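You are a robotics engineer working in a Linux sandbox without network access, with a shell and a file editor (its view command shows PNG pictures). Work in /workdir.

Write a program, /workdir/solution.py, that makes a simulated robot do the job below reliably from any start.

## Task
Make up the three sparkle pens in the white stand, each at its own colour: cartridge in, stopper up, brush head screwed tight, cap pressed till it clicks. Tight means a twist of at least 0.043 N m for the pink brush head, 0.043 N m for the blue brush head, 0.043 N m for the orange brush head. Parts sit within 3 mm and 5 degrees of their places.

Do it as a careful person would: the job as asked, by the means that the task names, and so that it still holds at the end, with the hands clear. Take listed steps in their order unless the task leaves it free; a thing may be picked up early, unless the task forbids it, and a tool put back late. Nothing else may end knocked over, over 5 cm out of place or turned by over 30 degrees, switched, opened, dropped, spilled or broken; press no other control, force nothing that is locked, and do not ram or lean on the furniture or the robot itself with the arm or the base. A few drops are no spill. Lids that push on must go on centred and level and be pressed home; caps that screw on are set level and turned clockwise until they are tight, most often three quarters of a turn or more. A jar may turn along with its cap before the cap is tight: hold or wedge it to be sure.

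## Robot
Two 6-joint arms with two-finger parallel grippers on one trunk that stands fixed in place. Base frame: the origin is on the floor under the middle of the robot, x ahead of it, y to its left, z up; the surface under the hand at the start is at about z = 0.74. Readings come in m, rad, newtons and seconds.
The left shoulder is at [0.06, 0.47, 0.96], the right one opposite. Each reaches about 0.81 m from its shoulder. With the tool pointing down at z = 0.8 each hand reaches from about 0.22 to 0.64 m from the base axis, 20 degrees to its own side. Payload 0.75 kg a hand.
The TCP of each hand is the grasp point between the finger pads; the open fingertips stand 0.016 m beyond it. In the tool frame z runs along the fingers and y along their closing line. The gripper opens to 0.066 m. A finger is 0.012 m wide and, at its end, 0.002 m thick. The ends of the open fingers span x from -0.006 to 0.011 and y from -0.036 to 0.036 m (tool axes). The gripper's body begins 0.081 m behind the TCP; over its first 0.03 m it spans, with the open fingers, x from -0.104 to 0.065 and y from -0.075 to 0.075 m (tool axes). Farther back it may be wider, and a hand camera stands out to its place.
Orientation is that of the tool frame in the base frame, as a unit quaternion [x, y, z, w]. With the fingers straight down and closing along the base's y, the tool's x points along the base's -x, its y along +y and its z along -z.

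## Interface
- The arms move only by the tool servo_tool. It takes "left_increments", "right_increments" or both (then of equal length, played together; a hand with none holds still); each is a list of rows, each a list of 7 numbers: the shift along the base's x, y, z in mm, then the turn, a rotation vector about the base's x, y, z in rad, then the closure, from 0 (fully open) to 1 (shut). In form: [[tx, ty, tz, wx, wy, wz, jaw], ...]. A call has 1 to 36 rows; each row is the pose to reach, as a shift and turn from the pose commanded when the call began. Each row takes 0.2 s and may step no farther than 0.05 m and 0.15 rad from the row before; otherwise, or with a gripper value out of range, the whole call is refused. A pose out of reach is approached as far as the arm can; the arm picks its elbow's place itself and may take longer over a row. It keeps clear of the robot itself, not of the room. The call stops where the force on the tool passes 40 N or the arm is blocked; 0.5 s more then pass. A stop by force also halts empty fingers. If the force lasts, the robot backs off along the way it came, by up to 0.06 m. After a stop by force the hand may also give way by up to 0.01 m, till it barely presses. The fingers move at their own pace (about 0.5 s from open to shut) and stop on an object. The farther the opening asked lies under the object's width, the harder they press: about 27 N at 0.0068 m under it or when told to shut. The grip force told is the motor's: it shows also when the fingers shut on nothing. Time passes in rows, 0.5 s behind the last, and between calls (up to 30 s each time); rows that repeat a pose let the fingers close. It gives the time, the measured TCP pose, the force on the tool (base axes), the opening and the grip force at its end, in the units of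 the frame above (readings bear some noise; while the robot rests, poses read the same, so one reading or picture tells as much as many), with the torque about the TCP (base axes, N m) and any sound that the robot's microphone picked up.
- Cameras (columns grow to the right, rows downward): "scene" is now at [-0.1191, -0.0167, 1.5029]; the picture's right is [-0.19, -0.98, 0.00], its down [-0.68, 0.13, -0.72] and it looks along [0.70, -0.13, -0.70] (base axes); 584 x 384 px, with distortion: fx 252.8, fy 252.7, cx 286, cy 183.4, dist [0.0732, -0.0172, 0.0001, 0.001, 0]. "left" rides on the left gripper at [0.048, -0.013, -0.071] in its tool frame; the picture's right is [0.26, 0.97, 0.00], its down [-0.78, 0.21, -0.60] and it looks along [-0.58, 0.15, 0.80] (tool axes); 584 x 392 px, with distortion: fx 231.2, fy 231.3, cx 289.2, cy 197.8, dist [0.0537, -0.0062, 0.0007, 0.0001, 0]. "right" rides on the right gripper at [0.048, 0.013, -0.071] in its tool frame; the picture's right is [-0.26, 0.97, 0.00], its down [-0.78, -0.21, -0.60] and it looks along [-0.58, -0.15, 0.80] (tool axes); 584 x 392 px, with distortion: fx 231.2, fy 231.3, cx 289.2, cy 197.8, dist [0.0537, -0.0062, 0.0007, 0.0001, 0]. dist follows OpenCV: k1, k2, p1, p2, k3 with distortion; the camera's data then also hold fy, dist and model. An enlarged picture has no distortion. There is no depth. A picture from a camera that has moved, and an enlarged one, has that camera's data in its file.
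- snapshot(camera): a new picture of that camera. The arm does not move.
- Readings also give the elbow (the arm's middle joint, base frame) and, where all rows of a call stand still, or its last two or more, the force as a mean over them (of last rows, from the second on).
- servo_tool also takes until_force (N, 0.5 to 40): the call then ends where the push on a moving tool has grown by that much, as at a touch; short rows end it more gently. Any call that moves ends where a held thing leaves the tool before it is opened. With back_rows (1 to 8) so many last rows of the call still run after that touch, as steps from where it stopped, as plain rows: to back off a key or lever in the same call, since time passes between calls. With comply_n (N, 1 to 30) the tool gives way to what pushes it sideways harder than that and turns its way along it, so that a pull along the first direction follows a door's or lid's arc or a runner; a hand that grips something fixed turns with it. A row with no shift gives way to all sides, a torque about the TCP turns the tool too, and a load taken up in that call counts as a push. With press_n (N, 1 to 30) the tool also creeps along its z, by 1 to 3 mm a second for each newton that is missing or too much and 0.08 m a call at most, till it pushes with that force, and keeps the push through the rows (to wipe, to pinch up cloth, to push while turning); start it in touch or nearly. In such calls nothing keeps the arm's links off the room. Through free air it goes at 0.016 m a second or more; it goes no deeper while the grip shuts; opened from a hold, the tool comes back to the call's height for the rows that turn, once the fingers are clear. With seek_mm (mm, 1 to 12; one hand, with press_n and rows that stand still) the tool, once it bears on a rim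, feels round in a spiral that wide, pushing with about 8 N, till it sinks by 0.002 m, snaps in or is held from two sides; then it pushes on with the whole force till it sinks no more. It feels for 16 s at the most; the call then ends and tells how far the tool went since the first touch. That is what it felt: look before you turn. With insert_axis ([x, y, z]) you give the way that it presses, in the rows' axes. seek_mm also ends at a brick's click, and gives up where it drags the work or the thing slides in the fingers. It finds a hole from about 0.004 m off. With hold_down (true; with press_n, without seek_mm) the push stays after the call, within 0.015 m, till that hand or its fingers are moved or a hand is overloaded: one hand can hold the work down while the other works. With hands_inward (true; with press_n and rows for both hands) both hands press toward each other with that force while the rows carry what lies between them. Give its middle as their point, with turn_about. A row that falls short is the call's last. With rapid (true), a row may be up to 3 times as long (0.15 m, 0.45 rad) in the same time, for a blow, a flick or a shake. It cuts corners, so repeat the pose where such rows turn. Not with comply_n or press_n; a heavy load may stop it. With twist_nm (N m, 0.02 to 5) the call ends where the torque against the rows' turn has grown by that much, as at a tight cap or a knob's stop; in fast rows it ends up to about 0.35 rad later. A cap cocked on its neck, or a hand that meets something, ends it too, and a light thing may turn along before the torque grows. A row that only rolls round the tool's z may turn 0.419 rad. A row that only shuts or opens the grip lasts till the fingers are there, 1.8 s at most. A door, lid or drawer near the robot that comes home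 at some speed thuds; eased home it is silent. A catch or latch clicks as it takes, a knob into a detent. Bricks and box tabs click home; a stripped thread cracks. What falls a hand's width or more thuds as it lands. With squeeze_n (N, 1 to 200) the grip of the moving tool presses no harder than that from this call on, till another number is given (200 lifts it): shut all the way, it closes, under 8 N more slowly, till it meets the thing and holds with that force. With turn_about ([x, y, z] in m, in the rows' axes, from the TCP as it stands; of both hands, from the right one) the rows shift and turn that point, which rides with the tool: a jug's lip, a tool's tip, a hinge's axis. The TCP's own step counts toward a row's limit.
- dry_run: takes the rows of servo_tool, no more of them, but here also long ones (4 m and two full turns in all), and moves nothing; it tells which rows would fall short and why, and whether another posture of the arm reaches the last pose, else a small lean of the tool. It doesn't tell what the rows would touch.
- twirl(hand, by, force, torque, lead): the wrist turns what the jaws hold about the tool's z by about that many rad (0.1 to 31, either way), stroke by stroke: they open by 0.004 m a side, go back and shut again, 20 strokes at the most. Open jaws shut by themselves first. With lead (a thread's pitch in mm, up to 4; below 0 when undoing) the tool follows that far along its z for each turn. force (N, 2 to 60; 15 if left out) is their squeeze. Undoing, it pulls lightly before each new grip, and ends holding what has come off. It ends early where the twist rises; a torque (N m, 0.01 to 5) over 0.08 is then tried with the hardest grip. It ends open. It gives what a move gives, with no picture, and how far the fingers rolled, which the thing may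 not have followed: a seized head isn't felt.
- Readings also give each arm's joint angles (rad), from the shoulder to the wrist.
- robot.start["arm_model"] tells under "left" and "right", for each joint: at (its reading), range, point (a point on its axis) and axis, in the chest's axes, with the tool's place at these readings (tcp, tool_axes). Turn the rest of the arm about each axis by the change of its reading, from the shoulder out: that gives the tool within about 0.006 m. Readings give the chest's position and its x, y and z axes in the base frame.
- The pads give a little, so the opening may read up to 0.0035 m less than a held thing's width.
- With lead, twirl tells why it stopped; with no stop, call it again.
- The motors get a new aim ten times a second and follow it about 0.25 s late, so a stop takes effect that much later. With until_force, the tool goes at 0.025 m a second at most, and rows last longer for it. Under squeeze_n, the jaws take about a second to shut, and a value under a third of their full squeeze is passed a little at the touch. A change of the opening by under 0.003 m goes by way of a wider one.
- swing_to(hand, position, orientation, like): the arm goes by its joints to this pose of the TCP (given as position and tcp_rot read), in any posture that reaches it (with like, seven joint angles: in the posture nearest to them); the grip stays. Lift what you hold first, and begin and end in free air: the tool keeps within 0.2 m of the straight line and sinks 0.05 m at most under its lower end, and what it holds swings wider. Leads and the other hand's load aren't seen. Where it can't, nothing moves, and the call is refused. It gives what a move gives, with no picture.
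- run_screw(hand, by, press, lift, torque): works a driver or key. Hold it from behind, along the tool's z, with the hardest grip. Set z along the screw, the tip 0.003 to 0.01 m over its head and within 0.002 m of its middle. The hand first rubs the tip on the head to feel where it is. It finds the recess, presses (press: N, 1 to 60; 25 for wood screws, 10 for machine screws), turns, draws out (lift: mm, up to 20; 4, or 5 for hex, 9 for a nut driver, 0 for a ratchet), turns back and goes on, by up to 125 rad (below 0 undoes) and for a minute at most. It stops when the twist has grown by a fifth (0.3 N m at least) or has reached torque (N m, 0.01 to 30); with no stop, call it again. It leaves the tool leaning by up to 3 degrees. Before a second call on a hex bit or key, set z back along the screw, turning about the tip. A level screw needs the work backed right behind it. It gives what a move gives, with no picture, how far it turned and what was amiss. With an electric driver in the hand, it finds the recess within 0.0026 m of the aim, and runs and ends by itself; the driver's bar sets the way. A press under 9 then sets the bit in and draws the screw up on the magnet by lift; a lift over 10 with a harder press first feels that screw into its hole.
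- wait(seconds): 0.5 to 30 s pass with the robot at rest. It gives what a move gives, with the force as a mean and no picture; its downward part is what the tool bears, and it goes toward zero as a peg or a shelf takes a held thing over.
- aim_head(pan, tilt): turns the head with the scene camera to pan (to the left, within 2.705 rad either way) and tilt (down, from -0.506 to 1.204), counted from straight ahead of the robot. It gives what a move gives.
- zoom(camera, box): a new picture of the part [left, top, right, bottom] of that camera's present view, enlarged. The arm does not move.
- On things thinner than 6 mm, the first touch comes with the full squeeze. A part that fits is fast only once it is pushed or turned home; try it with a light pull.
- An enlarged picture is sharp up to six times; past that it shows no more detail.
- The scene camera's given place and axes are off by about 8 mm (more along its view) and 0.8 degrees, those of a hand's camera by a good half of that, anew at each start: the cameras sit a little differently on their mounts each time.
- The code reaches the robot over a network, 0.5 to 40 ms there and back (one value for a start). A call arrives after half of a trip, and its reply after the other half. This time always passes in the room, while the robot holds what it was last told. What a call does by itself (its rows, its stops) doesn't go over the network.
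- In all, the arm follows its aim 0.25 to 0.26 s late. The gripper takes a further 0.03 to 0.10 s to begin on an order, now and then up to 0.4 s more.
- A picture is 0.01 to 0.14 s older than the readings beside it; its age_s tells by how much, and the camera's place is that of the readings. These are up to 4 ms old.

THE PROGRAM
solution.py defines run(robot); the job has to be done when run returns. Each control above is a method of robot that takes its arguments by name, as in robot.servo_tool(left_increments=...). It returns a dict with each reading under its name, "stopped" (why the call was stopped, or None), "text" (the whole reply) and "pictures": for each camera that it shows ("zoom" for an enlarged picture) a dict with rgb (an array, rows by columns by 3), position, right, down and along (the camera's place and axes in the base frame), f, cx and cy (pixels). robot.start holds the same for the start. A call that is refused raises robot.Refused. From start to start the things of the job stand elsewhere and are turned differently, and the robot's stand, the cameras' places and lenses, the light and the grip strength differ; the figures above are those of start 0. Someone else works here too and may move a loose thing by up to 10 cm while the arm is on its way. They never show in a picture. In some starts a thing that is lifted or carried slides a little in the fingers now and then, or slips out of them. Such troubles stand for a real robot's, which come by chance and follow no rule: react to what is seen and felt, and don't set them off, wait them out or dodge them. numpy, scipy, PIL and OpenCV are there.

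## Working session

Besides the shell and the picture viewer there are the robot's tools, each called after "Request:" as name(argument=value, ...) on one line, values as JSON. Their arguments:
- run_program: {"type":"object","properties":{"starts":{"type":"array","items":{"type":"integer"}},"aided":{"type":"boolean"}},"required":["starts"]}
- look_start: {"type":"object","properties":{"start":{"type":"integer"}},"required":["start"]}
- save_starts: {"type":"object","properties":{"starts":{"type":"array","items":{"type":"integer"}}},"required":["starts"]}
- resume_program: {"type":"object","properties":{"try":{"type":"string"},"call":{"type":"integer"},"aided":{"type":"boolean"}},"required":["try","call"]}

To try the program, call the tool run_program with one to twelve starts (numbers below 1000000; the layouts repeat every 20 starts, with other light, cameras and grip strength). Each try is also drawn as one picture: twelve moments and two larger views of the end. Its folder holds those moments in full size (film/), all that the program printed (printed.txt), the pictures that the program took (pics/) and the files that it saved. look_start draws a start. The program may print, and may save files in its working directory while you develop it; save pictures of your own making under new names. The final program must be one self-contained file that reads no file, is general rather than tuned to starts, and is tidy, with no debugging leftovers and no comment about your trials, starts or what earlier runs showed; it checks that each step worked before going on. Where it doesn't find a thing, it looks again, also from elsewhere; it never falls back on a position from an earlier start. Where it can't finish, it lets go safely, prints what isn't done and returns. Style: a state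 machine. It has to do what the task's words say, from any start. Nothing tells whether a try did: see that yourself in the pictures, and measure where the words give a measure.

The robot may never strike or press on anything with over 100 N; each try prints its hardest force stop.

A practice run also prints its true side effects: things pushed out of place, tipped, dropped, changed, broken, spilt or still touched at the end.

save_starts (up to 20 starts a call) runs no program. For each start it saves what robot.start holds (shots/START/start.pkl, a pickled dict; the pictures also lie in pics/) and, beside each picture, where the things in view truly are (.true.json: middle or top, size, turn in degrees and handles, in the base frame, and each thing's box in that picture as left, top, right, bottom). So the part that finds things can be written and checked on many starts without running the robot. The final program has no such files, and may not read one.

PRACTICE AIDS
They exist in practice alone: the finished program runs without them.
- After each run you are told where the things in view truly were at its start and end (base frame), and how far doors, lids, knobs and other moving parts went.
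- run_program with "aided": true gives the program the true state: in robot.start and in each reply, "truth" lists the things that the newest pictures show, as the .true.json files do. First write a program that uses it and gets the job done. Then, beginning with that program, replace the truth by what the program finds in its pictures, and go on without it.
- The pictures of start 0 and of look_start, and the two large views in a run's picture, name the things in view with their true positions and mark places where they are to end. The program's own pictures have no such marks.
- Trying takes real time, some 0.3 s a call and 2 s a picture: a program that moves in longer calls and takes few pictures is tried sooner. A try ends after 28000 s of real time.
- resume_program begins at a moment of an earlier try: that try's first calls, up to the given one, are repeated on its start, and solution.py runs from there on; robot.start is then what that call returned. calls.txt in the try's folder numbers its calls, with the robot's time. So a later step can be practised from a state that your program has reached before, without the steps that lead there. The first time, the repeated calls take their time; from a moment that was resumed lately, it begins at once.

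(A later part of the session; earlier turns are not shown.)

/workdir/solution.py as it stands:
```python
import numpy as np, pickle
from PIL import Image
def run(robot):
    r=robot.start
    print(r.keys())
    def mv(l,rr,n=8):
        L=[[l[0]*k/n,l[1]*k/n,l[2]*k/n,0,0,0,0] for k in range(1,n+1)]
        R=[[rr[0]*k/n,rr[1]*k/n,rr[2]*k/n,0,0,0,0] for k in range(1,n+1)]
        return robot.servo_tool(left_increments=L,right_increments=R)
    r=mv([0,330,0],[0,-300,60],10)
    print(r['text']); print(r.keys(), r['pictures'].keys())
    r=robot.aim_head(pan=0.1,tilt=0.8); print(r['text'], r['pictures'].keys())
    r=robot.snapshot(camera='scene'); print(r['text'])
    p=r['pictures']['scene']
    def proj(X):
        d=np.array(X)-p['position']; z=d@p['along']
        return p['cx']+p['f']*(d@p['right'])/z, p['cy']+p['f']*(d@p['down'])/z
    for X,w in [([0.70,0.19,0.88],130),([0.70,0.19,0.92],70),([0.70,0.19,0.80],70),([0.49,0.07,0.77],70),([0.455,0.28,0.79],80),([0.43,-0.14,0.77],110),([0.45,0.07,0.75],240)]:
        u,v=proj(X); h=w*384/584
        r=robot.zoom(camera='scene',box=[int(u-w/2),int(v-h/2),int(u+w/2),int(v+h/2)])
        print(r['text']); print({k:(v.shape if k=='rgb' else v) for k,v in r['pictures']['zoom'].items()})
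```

```bash
cd /workdir; ls runs/003_start0 runs/003_start0/*/; head -50 runs/003_start0/printed.txt; cat runs/003_start0/calls.txt
```

```text
runs/003_start0:
calls.txt
film
film.png
pics
printed.txt
solution.py

runs/003_start0/film/:
00_0s.png
01_0s.png
02_0s.png
03_4s.png
04_4s.png
05_4s.png
06_4s.png
07_4s.png
08_4s.png
09_4s.png
10_4s.png
11_4s.png

runs/003_start0/pics/:
000_left.json
000_left.png
000_right.json
000_right.png
000_scene.json
000_scene.png
003_scene.json
003_scene.png
004_zoom.json
004_zoom.png
005_zoom.json
005_zoom.png
006_zoom.json
006_zoom.png
007_zoom.json
007_zoom.png
008_zoom.json
008_zoom.png
009_zoom.json
009_zoom.png
010_zoom.json
010_zoom.png
dict_keys(['stopped', 'text', 'clock', 'left_position', 'left_tcp_rot', 'left_force', 'left_torque', 'left_grip_width', 'left_finger_force', 'left_joint angles', 'left_elbow', 'right_position', 'right_tcp_rot', 'right_force', 'right_torque', 'right_grip_width', 'right_finger_force', 'right_joint angles', 'right_elbow', 'chest position', 'chest axes', 'head pan, tilt', 'truth', 'pictures', 'arm_model'])
clock: 2.6
left_position: [0.3167, 0.4876, 1.0755]
left_tcp_rot: [0.0, 1.0, -0.002, -0.008]
left_force: [1.6, -0.1, 1.0]
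left_torque: [0.0, -0.05, 0.03]
left_grip_width: 0.066
left_finger_force: 0.1
left_joint angles: [-0.07, -0.325, 0.0, 1.855, 0.003, 1.627, -0.072]
left_elbow: [0.0206, 0.4694, 1.2639]
right_position: [0.3395, -0.3935, 1.0334]
right_tcp_rot: [-0.002, 1.0, -0.002, -0.008]
right_force: [3.4, 1.5, 2.2]
right_torque: [0.04, -0.01, -0.1]
right_grip_width: 0.0661
right_finger_force: 0.0
right_joint angles: [0.267, -0.213, 0.0, 1.892, 0.0, 1.478, 0.262]
right_elbow: [0.0527, -0.4705, 1.265]
left joints allow a turn about the tool's z of: [2.967, -3.142]
right joints allow a turn about the tool's z of: [2.793, -3.316]
chest position: [-0.0, 0.0, 0.96]
chest axes: [[1.0, 0.0, 0.0], [0.0, 1.0, 0.0], [0.0, 0.0, 1.0]]
head pan, tilt: [-0.188, 0.77]
dict_keys(['stopped', 'text', 'clock', 'left_position', 'left_tcp_rot', 'left_force', 'left_torque', 'left_grip_width', 'left_finger_force', 'left_joint angles', 'left_elbow', 'right_position', 'right_tcp_rot', 'right_force', 'right_torque', 'right_grip_width', 'right_finger_force', 'right_joint angles', 'right_elbow', "left joints allow a turn about the tool's z of", "right joints allow a turn about the tool's z of", 'chest position', 'chest axes', 'head pan, tilt', 'truth', 'pictures']) dict_keys([])
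clock: 3.8
left_position: [0.3166, 0.4877, 1.0755]
left_tcp_rot: [0.001, 1.0, -0.003, -0.008]
left_force: [1.9, -0.9, 0.3]
left_torque: [0.06, -0.04, 0.05]
left_grip_width: 0.066
left_finger_force: 0.1
left_joint angles: [-0.072, -0.325, 0.0, 1.855, 0.003, 1.627, -0.073]
left_elbow: [0.0206, 0.4694, 1.2639]
right_position: [0.3388, -0.3937, 1.0335]
right_tcp_rot: [-0.004, 1.0, -0.002, -0.009]
right_force: [4.7, 2.0, 1.4]
right_torque: [0.01, -0.04, -0.04]
right_grip_width: 0.0661
right_finger_force: 0.1
right_joint angles: [0.267, -0.215, 0.0, 1.894, 0.0, 1.48, 0.26]
right_elbow: [0.0527, -0.4705, 1.265]
chest position: [-0.0, 0.0, 0.96]
chest axes: [[1.0, 0.0, 0.0], [0.0, 1.0, 0.0], [0.0, 0.0, 1.0]]
head pan, tilt: [0.098, 0.799] dict_keys([])
taken
4.52 times; it has an f, cx and cy of its own
{'position': array([-0.1195,  0.0086,  1.5004]), 'right': array([ 0.0979, -0.9952,  0.    ]), 'down': array([-0.713 , -0.0701, -0.6976]), 'along': array([ 0.6943,  0.0683, -0.7165]), 'f': 1142.6, 'cx': 403.4, 'cy': 375.8, 'age_s': 0.036, 'rgb': (385, 584, 3)}
8.37 times; it has an f, cx and cy of its own
{'position': array([-0.1195,  0.0086,  1.5004]), 'right': array([ 0.0979, -0.9952,  0.    ]), 'down': array([-0.713 , -0.0702, -0.6976]), 'along': array([ 0.6943,  0.0683, -0.7165]), 'f': 2115.2, 'cx': 508.5, 'cy': 603.6, 'age_s': 0.043, 'rgb': (385, 584, 3)}
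8.36 times; it has an f, cx and cy of its own
1 2.6 s servo_tool
2 3.8 s aim_head
3 3.8 s snapshot
4 3.9 s zoom
5 3.9 s zoom
6 4.0 s zoom
7 4.0 s zoom
8 4.0 s zoom
9 4.1 s zoom
10 4.1 s zoom
```

View /workdir/runs/003_start0/film.png

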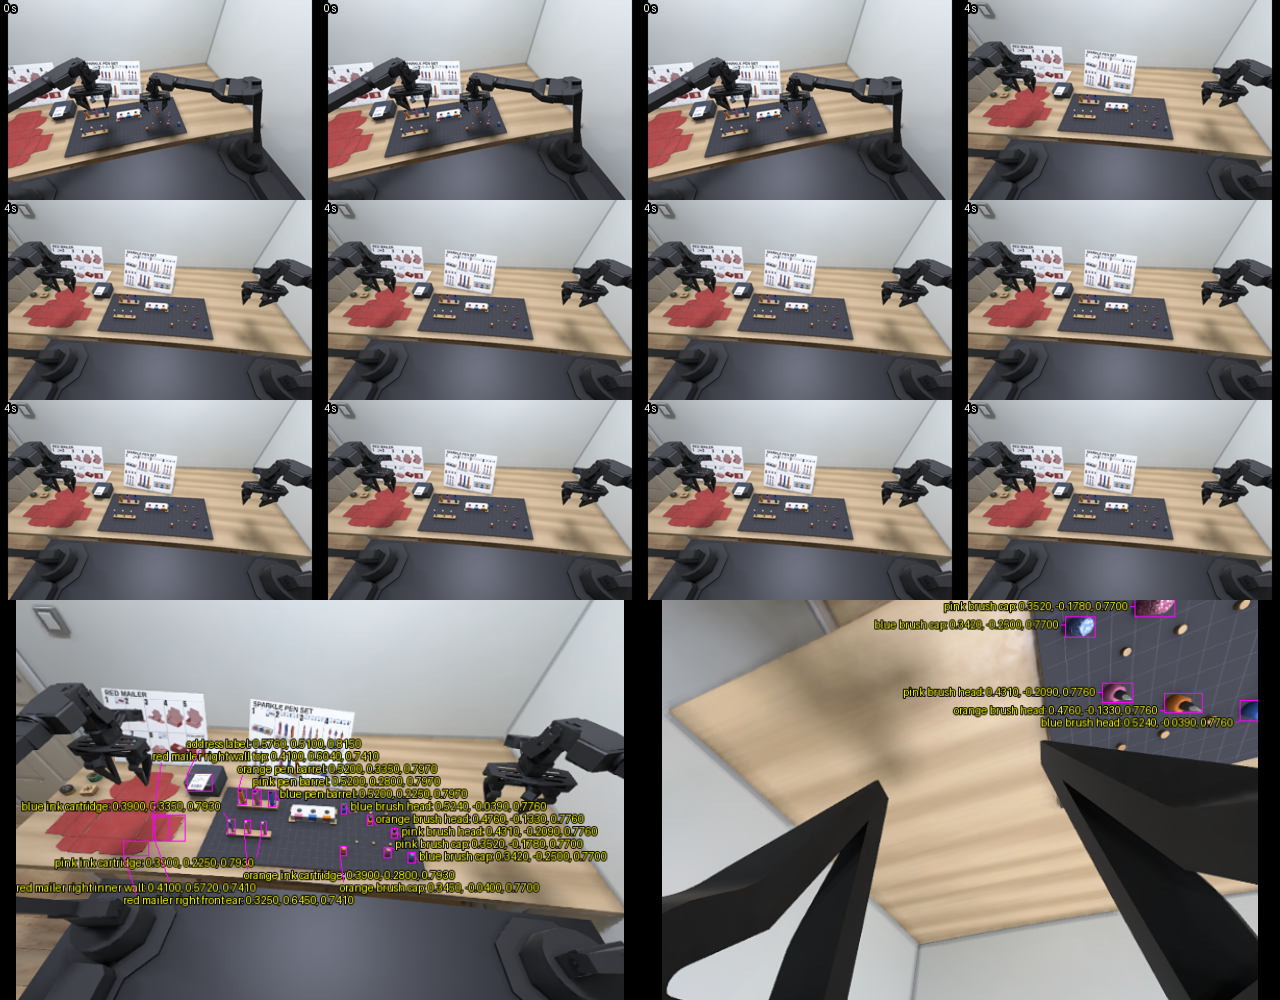

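```bash
cd /workdir; cat > mont.py <<'E'
import sys
from PIL import Image, ImageDraw
def mont(files,out,cols=2,scale=1.0):
    ims=[Image.open(f).convert('RGB') for f in files]
    w=int(max(i.width for i in ims)*scale); h=int(max(i.height for i in ims)*scale)
    rows=(len(ims)+cols-1)//cols
    M=Image.new('RGB',(w*cols,h*rows))
    for k,(i,f) in enumerate(zip(ims,files)):
        i=i.resize((int(i.width*scale),int(i.height*scale)),Image.LANCZOS)
        ImageDraw.Draw(i).text((3,3),f.split('/')[-1],fill=(255,255,0))
        M.paste(i,((k%cols)*w,(k//cols)*h))
    M.save(out)
if __name__=='__main__':
    mont(sys.argv[4:],sys.argv[1],int(sys.argv[2]),float(sys.argv[3]))
E
mkdir -p v; P=runs/003_start0/pics; python3 mont.py v/a.png 1 2 $P/004_zoom.png; python3 mont.py v/b.png 2 1.2 $P/007_zoom.png $P/008_zoom.png $P/009_zoom.png $P/010_zoom.png
```

```text
(no output)
```

View /workdir/v/a.png

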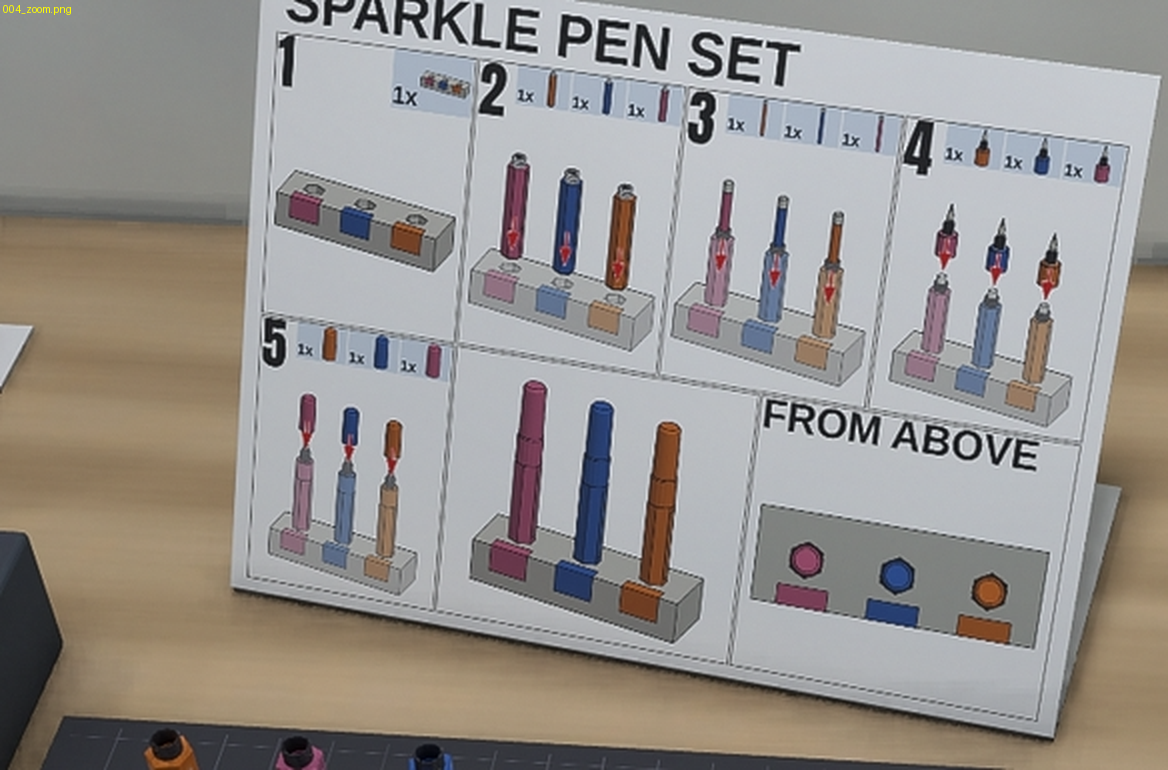

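View /workdir/v/b.png

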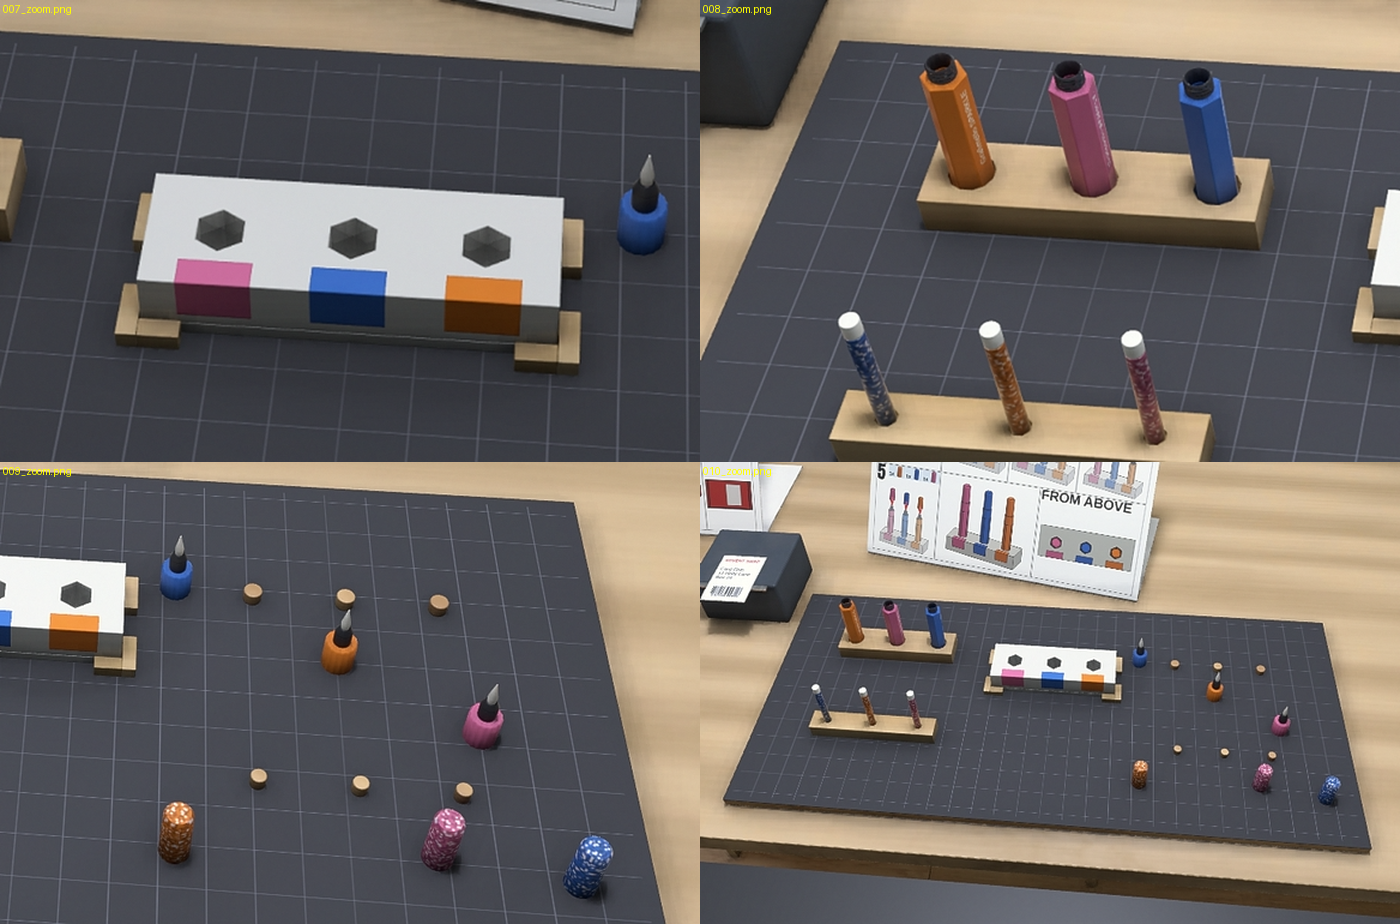

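```bash
cd /workdir; mkdir -p dev; cat > dev/base.py <<'E'
import numpy as np, pickle, cv2
from scipy.spatial.transform import Rotation as Rot
def orient(heading,tilt):
    h,t=np.radians(heading),np.radians(tilt)
    z=np.array([np.sin(t)*np.cos(h),np.sin(t)*np.sin(h),-np.cos(t)]); y=np.array([-np.sin(h),np.cos(h),0])
    return np.c_[np.cross(y,z),y,z]
class Bot:
    def __init__(s,robot):
        s.r=robot; s.last=robot.start; s.jaw={'left':0,'right':0}; s.log=[]
    def pose(s,h):
        return np.array(s.last[h+'_position']),Rot.from_quat(s.last[h+'_tcp_rot']).as_matrix()
    def servo(s,**k):
        s.last=s.r.servo_tool(**k); return s.last
    def go(s,step=0.03,**t):
        n=1; D={}
        for h,(p,R) in t.items():
            p0,R0=s.pose(h); d=np.array(p)-p0; w=Rot.from_matrix(R@R0.T).as_rotvec(); D[h]=(d,w)
            n=max(n,int(np.ceil(np.linalg.norm(d)/step)),int(np.ceil(np.linalg.norm(w)/0.12)))
        return s.servo(**{h+'_increments':[[*map(float,d*1000*k/n),*map(float,w*k/n),s.jaw[h]] for k in range(1,n+1)] for h,(d,w) in D.items()})
    def keep(s,tag,r):
        rec={k:v for k,v in s.last.items() if k not in('pictures','text')}; rec['tag']=tag
        rec['pics']=r['pictures'] if r else {}; rec['truth']=r.get('truth') if r else None; s.log.append(rec)
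    def snap(s,c,tag=''):
        r=s.r.snapshot(camera=c); s.keep(tag,r); return r['pictures'][c]
    def zoomat(s,c,p,X,w,tag=''):
        d=np.array(X)-p['position']; z=d@p['along']
        u,v=p['cx']+p['f']*(d@p['right'])/z, p['cy']+p['f']*(d@p['down'])/z; h=w*384/584
        r=s.r.zoom(camera=c,box=[int(u-w/2),int(v-h/2),int(u+w/2),int(v+h/2)]); s.keep(tag,r); return r['pictures']['zoom']
    def save(s,name='log.pkl'):
        pickle.dump(dict(start=dict(s.r.start),log=s.log),open(name,'wb'))
E
cat > dev/e1.py <<'E'
def run(robot):
    b=Bot(robot)
    T={t['name']:t for t in robot.start['truth']}
    b.go(left=([0.33,0.45,1.05],orient(0,0)),right=([0.33,-0.45,1.05],orient(0,0)))
    for h,sg in(('left',1),('right',-1)):
        for (x,y,z,hd,tl) in [(0.33,0.3,0.95,0,0),(0.33,0.1,0.95,-40,0),(0.40,0.12,0.95,-40,0),(0.40,0.12,0.95,0,0),(0.40,0.12,0.95,-80,0),(0.40,0.12,0.92,-45,25),(0.40,0.12,0.92,-10,25),(0.40,0.12,0.92,-80,25),(0.40,0.12,0.92,-45,25),(0.42,0.0,0.92,-50,40),(0.42,0.0,0.92,-20,40),(0.42,0.0,0.92,-80,40),(0.42,0.0,0.92,-50,40),(0.30,0.0,0.88,-50,20),(0.30,0.0,0.88,-10,20),(0.45,0.3,0.93,-20,30),(0.45,0.3,0.93,-60,30),(0.28,0.25,0.93,-20,10)]:
            p=np.array([x,sg*y,z]); R=orient(sg*hd,tl)
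            r=b.go(**{h:(p,R)})
            p1,R1=b.pose(h)
            print(h,x,y,z,hd,tl,'err',np.round((p1-p)*1000,1),np.round(np.degrees(Rot.from_matrix(R1@R.T).as_rotvec()),1),r[h+'_force'],r[h+'_torque'],r['stopped'],r['clock'])
            b.snap(h,h)
        # small steps
        b.go(**{h:([0.45,sg*0.05,0.92],orient(-45*sg,45))})
        for ax in range(3):
            out=[]; p0,_=b.pose(h)
            for st in [1]*5+[-1]*7:
                row=[0,0,0,0,0,0,0]; row[ax]=st
                b.servo(**{h+'_increments':[row]}); out.append(np.round((b.pose(h)[0]-p0)*1000,1).tolist())
            print(h,'axis',ax,out)
        b.go(**{h:([0.33,sg*0.45,1.05],orient(0,0))})
    b.save()
E
cat dev/base.py dev/e1.py > solution.py
```

```text
(no output)
```

Request:
run_program(starts=[0], aided=true)

```text
start 0: the program ran to its end; ended at 141 s after 149 calls; force stops 0; side effects: none; picture: runs/004_start0/film.png
truly, at the start (base frame, m): pink pen barrel middle [0.52, 0.28, 0.797], turned -90.0 degrees; pink ink cartridge middle [0.39, 0.225, 0.793], turned -90.0 degrees; blue pen barrel middle [0.52, 0.225, 0.797], turned -76.0 degrees; blue ink cartridge middle [0.39, 0.335, 0.793], turned -90.0 degrees; orange pen barrel middle [0.52, 0.335, 0.797], turned -110.0 degrees; orange ink cartridge middle [0.39, 0.28, 0.793], turned -90.0 degrees; pink brush head middle [0.431, -0.209, 0.776], turned -116.0 degrees; pink brush cap middle [0.352, -0.178, 0.77], turned -11.0 degrees; blue brush head middle [0.524, -0.039, 0.776], turned 66.0 degrees; blue brush cap middle [0.342, -0.25, 0.77], turned -121.0 degrees; orange brush head middle [0.476, -0.133, 0.776], turned 12.0 degrees; orange brush cap middle [0.345, -0.04, 0.77],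 turned 142.0 degrees; pen stand middle [0.49, 0.07, 0.767], turned -90.0 degrees; black project board middle [0.45, 0.07, 0.756], turned -90.0 degrees
truly, at the end (base frame, m): pink pen barrel middle [0.52, 0.28, 0.797], turned -90.0 degrees; pink ink cartridge middle [0.39, 0.225, 0.793], turned -90.0 degrees; blue pen barrel middle [0.52, 0.225, 0.797], turned -76.0 degrees; blue ink cartridge middle [0.39, 0.335, 0.793], turned -90.0 degrees; orange pen barrel middle [0.52, 0.335, 0.797], turned -110.0 degrees; orange ink cartridge middle [0.39, 0.28, 0.793], turned -90.0 degrees; pink brush head middle [0.431, -0.209, 0.776], turned -116.0 degrees; pink brush cap middle [0.352, -0.178, 0.77], turned -11.0 degrees; blue brush head middle [0.524, -0.039, 0.776], turned 66.0 degrees; blue brush cap middle [0.342, -0.25, 0.77], turned -121.0 degrees; orange brush head middle [0.476, -0.133, 0.776], turned 12.0 degrees; orange brush cap middle [0.345, -0.04, 0.77], turned 142.0 degrees; red mailer right inner wall middle [0.41, 0.572, 0.741], turned to 0.0 degrees (shut 90.0, open 0.0); address label middle [0.576, 0.51, 0.815], turned -90.0 degrees; red mailer right wall top middle [0.41, 0.604, 0.741], turned to 0.0 degrees (shut 90.0, open 0.0); red mailer right front ear middle [0.325, 0.645, 0.741], turned to -0.0 degrees (shut 90.0, open 0.0)
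truly, parts that move: red mailer right inner wall turns from 90 (shut) to 0 (open) degrees: 0 at the start, 0 to 0 on the way, 0 at the end; red mailer right wall top turns from 90 (shut) to 0 (open) degrees: 0 at the start, 0 to 0 on the way, 0 at the end; red mailer right front ear turns from 90 (shut) to 0 (open) degrees: -0 at the start, -0 to -0 on the way, -0 at the end
 None 76.1
right 0.4 0.12 0.95 -40 0 err [-4.8  2.9 -1.3] [0.1 0.7 0.5] [-5.5, -5.6, -1.8] [0.0, -0.04, -0.09] None 77.3
right 0.4 0.12 0.95 0 0 err [0.5 0.9 1. ] [-0.9 -0.5  0.8] [-3.3, -2.8, 0.7] [-0.04, 0.06, 0.1] None 79.2
right 0.4 0.12 0.95 -80 0 err [-0.5  0.7  0.7] [ 0.5  1.6 -0.6] [-4.2, -3.4, -1.0] [-0.04, -0.01, -0.03] None 82.2
right 0.4 0.12 0.92 -45 25 err [ 4.7 -3.2 -5.5] [-1.   0.2 -0.3] [4.6, 3.9, -0.6] [-0.02, 0.0, 0.06] None 84.2
right 0.4 0.12 0.92 -10 25 err [-0.9 -2.5  5.1] [-0.9 -0.7  0. ] [-3.4, -4.9, -1.1] [0.01, -0.02, 0.05] None 86.0
right 0.4 0.12 0.92 -80 25 err [-5.1  4.  -0.9] [0.6 2.  0.1] [-5.5, -3.1, -0.3] [0.0, -0.01, -0.06] None 88.8
right 0.4 0.12 0.92 -45 25 err [ 6.  -0.6 -5.2] [-1.3 -0.3 -0.4] [4.0, 2.4, -1.5] [0.01, 0.0, 0.04] None 90.5
right 0.42 0.0 0.92 -50 40 err [-3.1 -5.2  2.8] [-0.3 -0.2  0.1] [-3.3, -4.9, -0.7] [-0.09, 0.03, 0.06] None 92.1
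right 0.42 0.0 0.92 -20 40 err [2.2 1.5 0.1] [-0.1 -0.8  0.1] [-3.7, -6.4, 0.4] [0.04, 0.03, 0.07] None 93.7
right 0.42 0.0 0.92 -80 40 err [-3.7  3.9 -0.8] [ 0.2  1.5 -0.2] [-5.7, -4.9, 0.3] [0.0, 0.0, -0.06] None 96.1
right 0.42 0.0 0.92 -50 40 err [ 6.1 -0.8 -8.6] [-1.4  0.  -0.1] [5.4, 5.3, -1.1] [-0.07, 0.06, 0.03] None 97.8
right 0.3 0.0 0.88 -50 20 err [0.6 0.1 8.1] [ 0.4 -0.9  0.5] [3.8, 5.0, -1.2] [0.05, 0.0, 0.02] None 99.4
right 0.3 0.0 0.88 -10 20 err [-0.7 -3.6  3.5] [-0.9 -0.6 -0.3] [-2.1, -7.9, -0.2] [0.04, 0.05, 0.05] None 101.2
right 0.45 0.3 0.93 -20 30 err [-3.9  8.8 -2.1] [ 0.8  0.9 -0.1] [4.9, 4.1, -0.3] [-0.01, 0.04, -0.02] None 104.2
right 0.45 0.3 0.93 -60 30 err [-4.6 -1.5  3.9] [1.  0.5 0.2] [-5.7, 0.3, 0.6] [-0.02, -0.07, -0.03] None 106.0
right 0.28 0.25 0.93 -20 10 err [ 6.6 -1.4  1.9] [-0.9 -0.5  0.4] [3.4, 2.0, -1.4] [0.06, -0.01, 0.05] None 108.0
right axis 0 [[1.2, 1.6, 0.7], [3.4, 2.0, 1.3], [3.9, 1.5, 1.3], [5.1, 0.7, 1.3], [5.6, 0.3, 0.8], [6.0, 0.4, 1.1], [6.2, 0.4, 1.2], [6.4, 0.2, 1.2], [6.9, 0.0, 1.1], [7.3, -0.5, 1.1], [7.1, -0.7, 0.9], [6.7, -1.4, -0.2]]
right axis 1 [[-0.1, 0.0, -0.2], [-0.7, 0.4, -0.5], [-1.4, 0.9, -0.5], [-1.4, 0.8, -0.4], [-1.7, 1.2, -0.4], [-2.1, 1.5, -0.2], [-2.3, 1.8, -0.2], [-2.6, 2.0, -0.2], [-2.6, 2.1, -0.1], [-3.5, 1.5, -1.9], [-3.9, 1.0, -3.0], [-4.3, 0.8, -3.4]]
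right axis 2 [[-0.7, 0.2, 0.0], [-0.5, -0.6, -0.3], [-0.5, -0.7, -0.2], [-0.7, -1.1, -0.4], [-1.5, -1.0, 0.2], [-1.5, -1.0, 0.7], [-1.0, -0.7, 1.4], [-0.6, -0.7, 1.7], [-0.7, -0.7, 1.9], [-0.5, -0.4, 2.1], [-0.2, -0.8, 1.9], [0.0, -0.6, 2.1]]
```

```bash
cd /workdir; ls runs/004_start0; head -21 runs/004_start0/printed.txt; P=runs/004_start0/pics; python3 mont.py v/a.png 3 0.9 $(ls $P/*left.png | sed -n '3p;4p;7p;8p;11p;12p;15p;17p;19p')
```

```text
calls.txt
film
film.png
log.pkl
pics
printed.txt
solution.py
left 0.33 0.3 0.95 0 0 err [-2.5  4.9  5. ] [-0.1 -0.5 -0.3] [1.1, 0.4, 1.4] [0.0, 0.05, -0.05] None 4.9
left 0.33 0.1 0.95 -40 0 err [-2.2  1.4 -7.1] [0.2 0.2 0.7] [-3.6, 5.3, -0.6] [0.0, -0.04, 0.09] None 6.9
left 0.4 0.12 0.95 -40 0 err [-0.6 -3.2 -1. ] [ 0.   0.4 -0.1] [-5.0, 3.9, -0.5] [0.01, -0.02, 0.09] None 8.3
left 0.4 0.12 0.95 0 0 err [ 1.4 -0.8 -3. ] [ 0.8 -0.1 -0.8] [4.8, -3.4, 1.4] [0.04, 0.05, -0.08] None 10.1
left 0.4 0.12 0.95 -80 0 err [-3.7  0.8 -2.6] [0.5 2.2 0.8] [-1.9, 0.9, -1.6] [-0.08, 0.0, 0.05] None 13.1
left 0.4 0.12 0.92 -45 25 err [ 3.4  2.5 -0.1] [ 1.  -0.4  0.2] [5.1, -4.4, 0.1] [0.03, 0.06, 0.0] None 15.1
left 0.4 0.12 0.92 -10 25 err [-1.   2.1  6.5] [ 0.8 -1.5  0.1] [-3.2, 4.8, 0.1] [-0.02, 0.02, -0.05] None 16.9
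left 0.4 0.12 0.92 -80 25 err [-4.  -4.2  0.5] [ 0.   1.6 -0.1] [-3.9, 2.7, -0.5] [0.02, -0.05, 0.06] None 19.7
left 0.4 0.12 0.92 -45 25 err [ 5.8  0.9 -6.3] [ 1.1 -0.1 -0.2] [5.4, -4.8, -1.2] [0.05, 0.03, -0.04] None 21.6
left 0.42 0.0 0.92 -50 40 err [-1.7  2.   1. ] [-0.1  0.1  0.4] [-3.7, 4.6, 0.4] [0.07, 0.07, -0.03] None 23.2
left 0.42 0.0 0.92 -20 40 err [ 0.5 -0.4  1.3] [ 0.4 -0.9 -0.5] [-3.6, 5.5, 1.0] [-0.01, 0.06, -0.04] None 24.8
left 0.42 0.0 0.92 -80 40 err [-3.1 -1.5  0.8] [-0.1  1.3  0.2] [-4.8, 4.1, 1.0] [0.03, -0.03, 0.04] None 27.2
left 0.42 0.0 0.92 -50 40 err [  4.7   1.1 -10.6] [1.3 0.3 0. ] [4.0, -4.7, -1.7] [0.06, 0.03, -0.01] None 28.8
left 0.3 0.0 0.88 -50 20 err [-1.6 -0.1  3. ] [ 0.2 -0.7 -0.1] [0.7, -0.4, -2.0] [-0.06, -0.04, -0.11] None 30.4
left 0.3 0.0 0.88 -10 20 err [ 1.8  0.7 10.8] [-0.  -1.5  0.1] [-1.9, 5.6, -0.4] [0.0, 0.04, -0.07] None 32.2
left 0.45 0.3 0.93 -20 30 err [-0.9 -5.  -1.6] [-0.5  1.3  0.1] [4.2, -2.4, -0.2] [0.01, 0.07, 0.07] None 35.1
left 0.45 0.3 0.93 -60 30 err [-4.4  0.6  3.4] [-1.2  0.4  0. ] [-4.2, 0.2, 1.1] [0.05, -0.04, 0.03] None 36.9
left 0.28 0.25 0.93 -20 10 err [4.  3.3 3. ] [ 1.3 -0.5 -0.7] [3.2, -3.0, -1.9] [-0.03, -0.01, -0.03] None 38.9
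left axis 0 [[2.4, -0.7, 0.1], [3.7, -0.5, -1.1], [3.9, -0.6, -1.0], [5.8, -0.4, 0.1], [5.9, -0.4, 0.1], [6.0, -0.4, 0.1], [6.7, -0.6, 0.8], [6.2, 0.2, -0.7], [6.2, 0.5, -1.1], [6.5, 0.7, -1.1], [6.3, 2.2, -3.0], [5.0, 2.2, -4.3]]
left axis 1 [[-1.0, 0.6, -1.8], [-2.6, 2.1, -4.2], [-2.7, 2.1, -4.2], [-3.1, 2.2, -4.9], [-3.4, 2.4, -5.2], [-3.3, 2.5, -5.1], [-3.4, 2.4, -5.1], [-3.3, 2.7, -5.1], [-2.8, 2.0, -3.6], [-1.8, 1.4, -2.5], [-1.5, 1.3, -2.0], [-0.7, 0.3, -0.1]]
left axis 2 [[0.1, -0.4, 0.8], [-0.2, -0.2, 0.5], [-0.6, -0.4, 0.2], [-0.7, -0.3, 0.1], [-1.0, 0.2, -0.5], [-1.1, -0.1, -0.3], [-1.1, -0.8, 0.5], [-1.0, -1.1, 0.9], [-0.9, -1.2, 0.9], [-0.3, -1.4, 1.6], [0.0, -1.9, 2.0], [0.2, -2.5, 2.6]]
```

View /workdir/v/a.png

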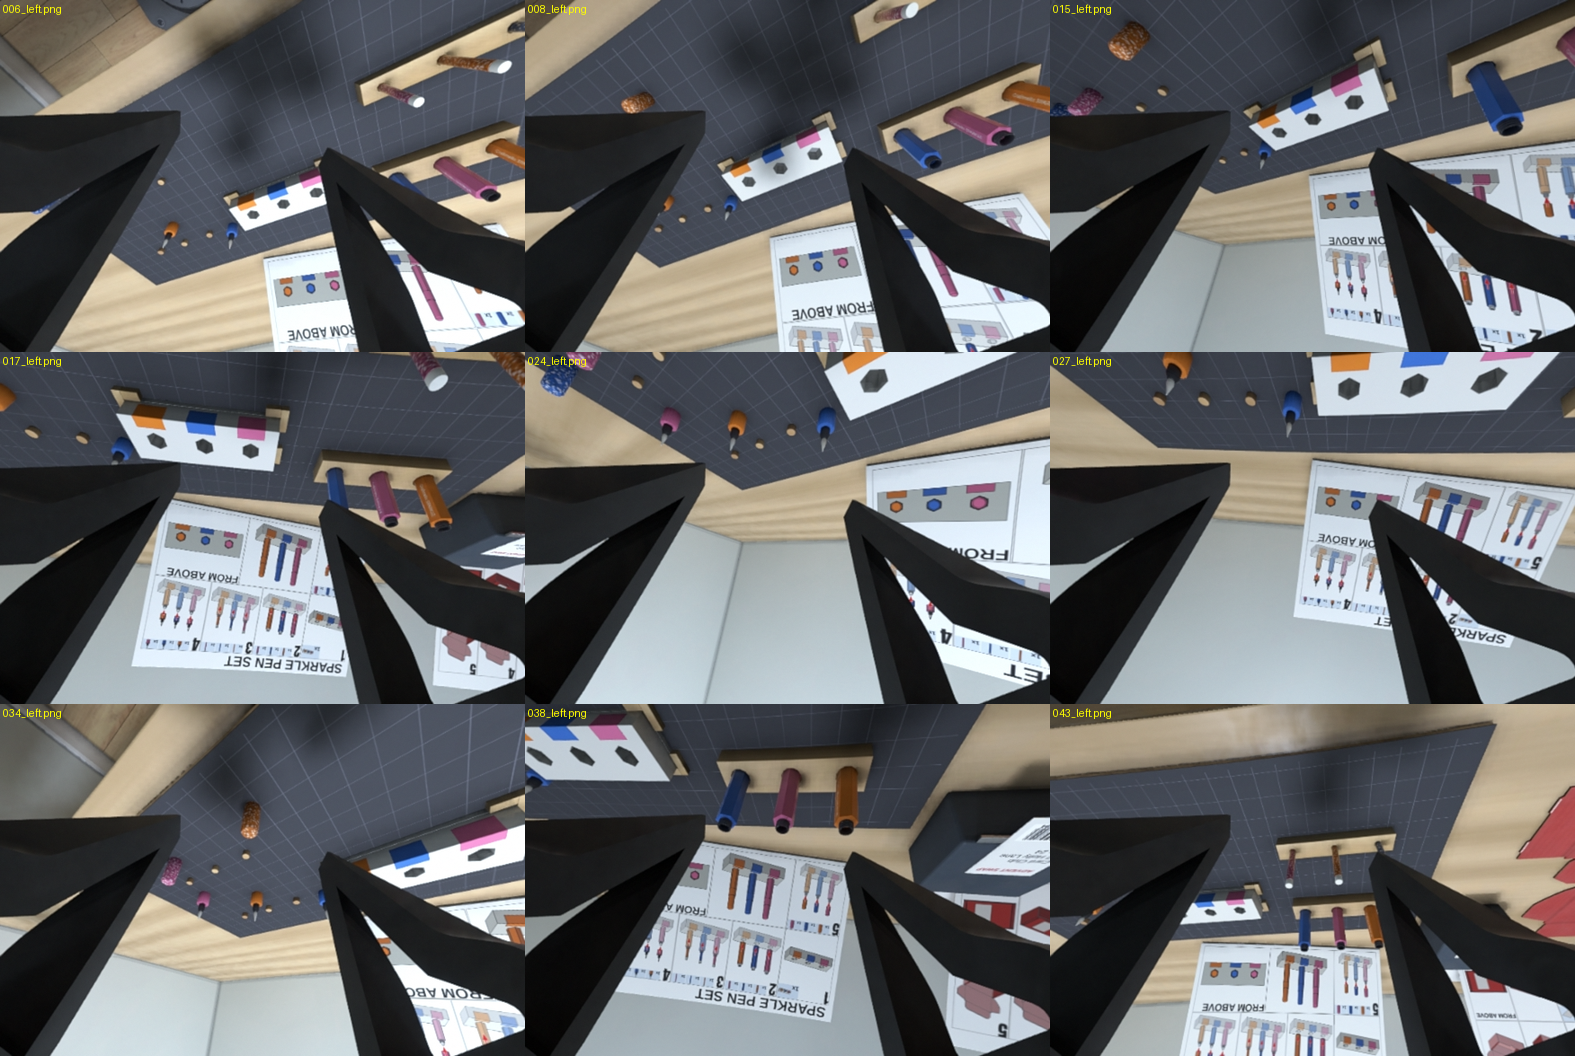

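```bash
cd /workdir; cat > dev/cam.py <<'E'
import numpy as np, cv2, json, pickle
from scipy.spatial.transform import Rotation as Rot
from scipy.optimize import least_squares
from PIL import Image
class Cam:
    def __init__(s,p):
        s.rgb=p.get('rgb'); s.t=np.array(p['position'],float)
        R=np.c_[p['right'],p['down'],p['along']]; u,_,vt=np.linalg.svd(R); s.R=u@vt
        s.f=p['f']; s.fy=p.get('fy',p['f']); s.cx=p['cx']; s.cy=p['cy']; s.dist=np.array(p['dist']) if p.get('dist') is not None else np.zeros(5)
    def proj(s,X,R=None,t=None):
        R=s.R if R is None else R; t=s.t if t is None else t
        c=(np.asarray(X,float)-t)@R; x=c[...,0]/c[...,2]; y=c[...,1]/c[...,2]
        k1,k2,p1,p2,k3=s.dist; r2=x*x+y*y; g=1+k1*r2+k2*r2*r2
        xd=x*g+2*p1*x*y+p2*(r2+2*x*x); yd=y*g+p1*(r2+2*y*y)+2*p2*x*y
        return np.stack([s.cx+s.f*xd,s.cy+s.fy*yd],-1)
    def ray(s,uv):
        uv=np.asarray(uv,float).reshape(-1,1,2)
        K=np.array([[s.f,0,s.cx],[0,s.fy,s.cy],[0,0,1]])
        x=cv2.undistortPoints(uv,K,s.dist).reshape(-1,2)
        d=np.c_[x,np.ones(len(x))]@s.R.T
        return d/np.linalg.norm(d,axis=1,keepdims=True)
    def onz(s,uv,z):
        d=s.ray(uv); return s.t+d*((z-s.t[2])/d[:,2])[:,None]
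    def moved(s,x):
        return Rot.from_rotvec(x[3:6]).as_matrix()@s.R, s.t+x[:3]
    def rect(s,x0,x1,y0,y1,z,res):
        X,Y=np.meshgrid(np.arange(x1,x0,-res),np.arange(y1,y0,-res),indexing='ij')
        uv=s.proj(np.stack([X,Y,np.full_like(X,z)],-1)).astype(np.float32)
        return cv2.remap(s.rgb,uv[...,0],uv[...,1],cv2.INTER_CUBIC)
def load(f):
    p=json.load(open(f+'.json')); p['rgb']=np.array(Image.open(f+'.png').convert('RGB')); return Cam(p)
E
cat > t1.py <<'E'
import sys; sys.path.insert(0,'dev')
from cam import *
c=load('runs/003_start0/pics/010_zoom')
B=np.array([[0.615,0.43,.752],[0.615,-0.29,.752],[0.285,-0.29,.752],[0.285,0.43,.752]])
print(c.proj(B))
im=cv2.resize(c.rgb,None,fx=2.5,fy=2.5,interpolation=cv2.INTER_CUBIC)
for p in c.proj(B): cv2.circle(im,tuple(((p+.5)*2.5).astype(int)),3,(255,0,0))
Image.fromarray(im).save('v/a.png')
E
python3 t1.py
```

```text
[[ 95.06246844 101.34315185]
 [521.83466761 131.26407503]
 [561.13568426 319.19559747]
 [ 16.4843964  270.23896674]]
```

View /workdir/v/a.png

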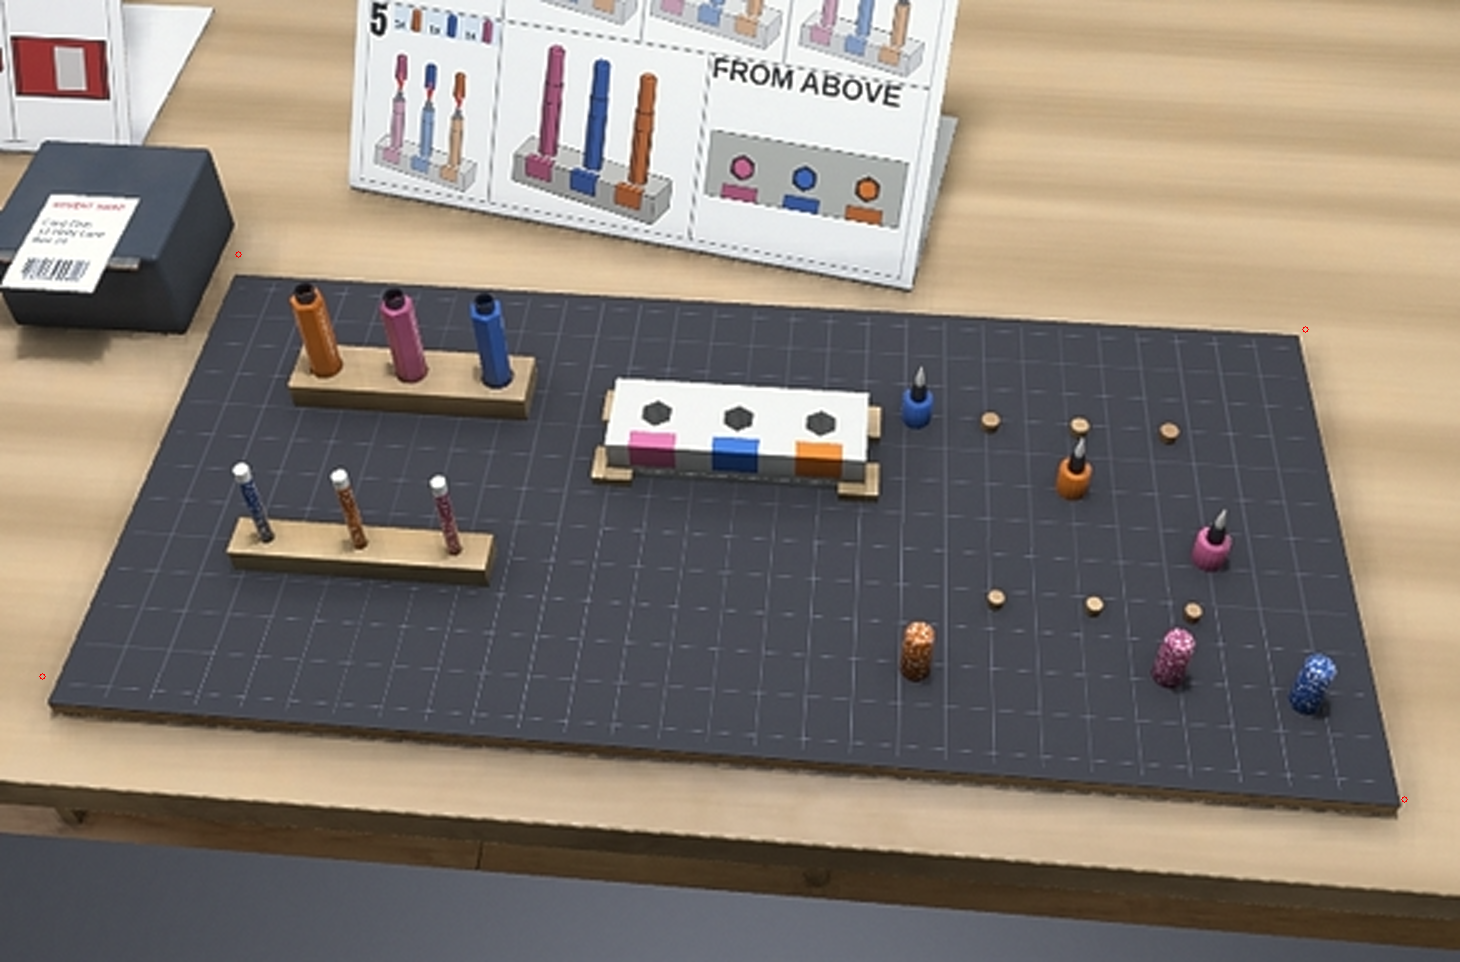

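```bash
cd /workdir; cat > t1.py <<'E'
import sys; sys.path.insert(0,'dev')
from cam import *
c=load('runs/003_start0/pics/010_zoom')
B=np.array([[0.615,0.43,.752],[0.615,-0.29,.752],[0.285,-0.29,.752],[0.285,0.43,.752],[0.516,0.148,.782],[0.516,-0.008,.782],[0.464,-0.008,.782],[0.464,0.148,.782]])
U=np.array([[234,276],[1299,336],[1399,805],[50,704],[616,379],[868,394],[866,454],[606,439]])/2.5-0.5
r=least_squares(lambda x:(c.proj(B,*c.moved(x))-U).ravel(),np.zeros(6)); print(r.x,r.fun.round(2))
x=r.x
out=None
for n in ['010','009','008','007']:
    c=load(f'runs/003_start0/pics/{n}_zoom'); c.R,c.t=c.moved(x)
    im=c.rect(0.27,0.63,-0.30,0.44,0.752,0.0005)
    if out is None: out=im
    else:
        m=cv2.erode((im.sum(2)>0).astype(np.uint8),np.ones((7,7)))>0; out[m]=im[m]
out=np.clip(out.astype(float)*1.6,0,255).astype(np.uint8)
for y in np.arange(-0.29,0.44,0.03): cv2.circle(out,(int(round((0.44-y)/0.0005)),360),2,(255,0,0))
for xx in np.arange(0.30,0.62,0.03): cv2.circle(out,(940,int(round((0.63-xx)/0.0005))),2,(255,0,0))
Image.fromarray(out).save('v/a.png')
E
python3 t1.py
```

```text
[ 0.00616171  0.00086124  0.01427284  0.00745748  0.00637173 -0.01308646] [ 0.72 -0.62 -0.54 -0.84  0.42 -0.66 -0.6  -0.66  0.45 -0.5   0.15 -0.53
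 -0.1   2.13 -0.44  1.64]
```

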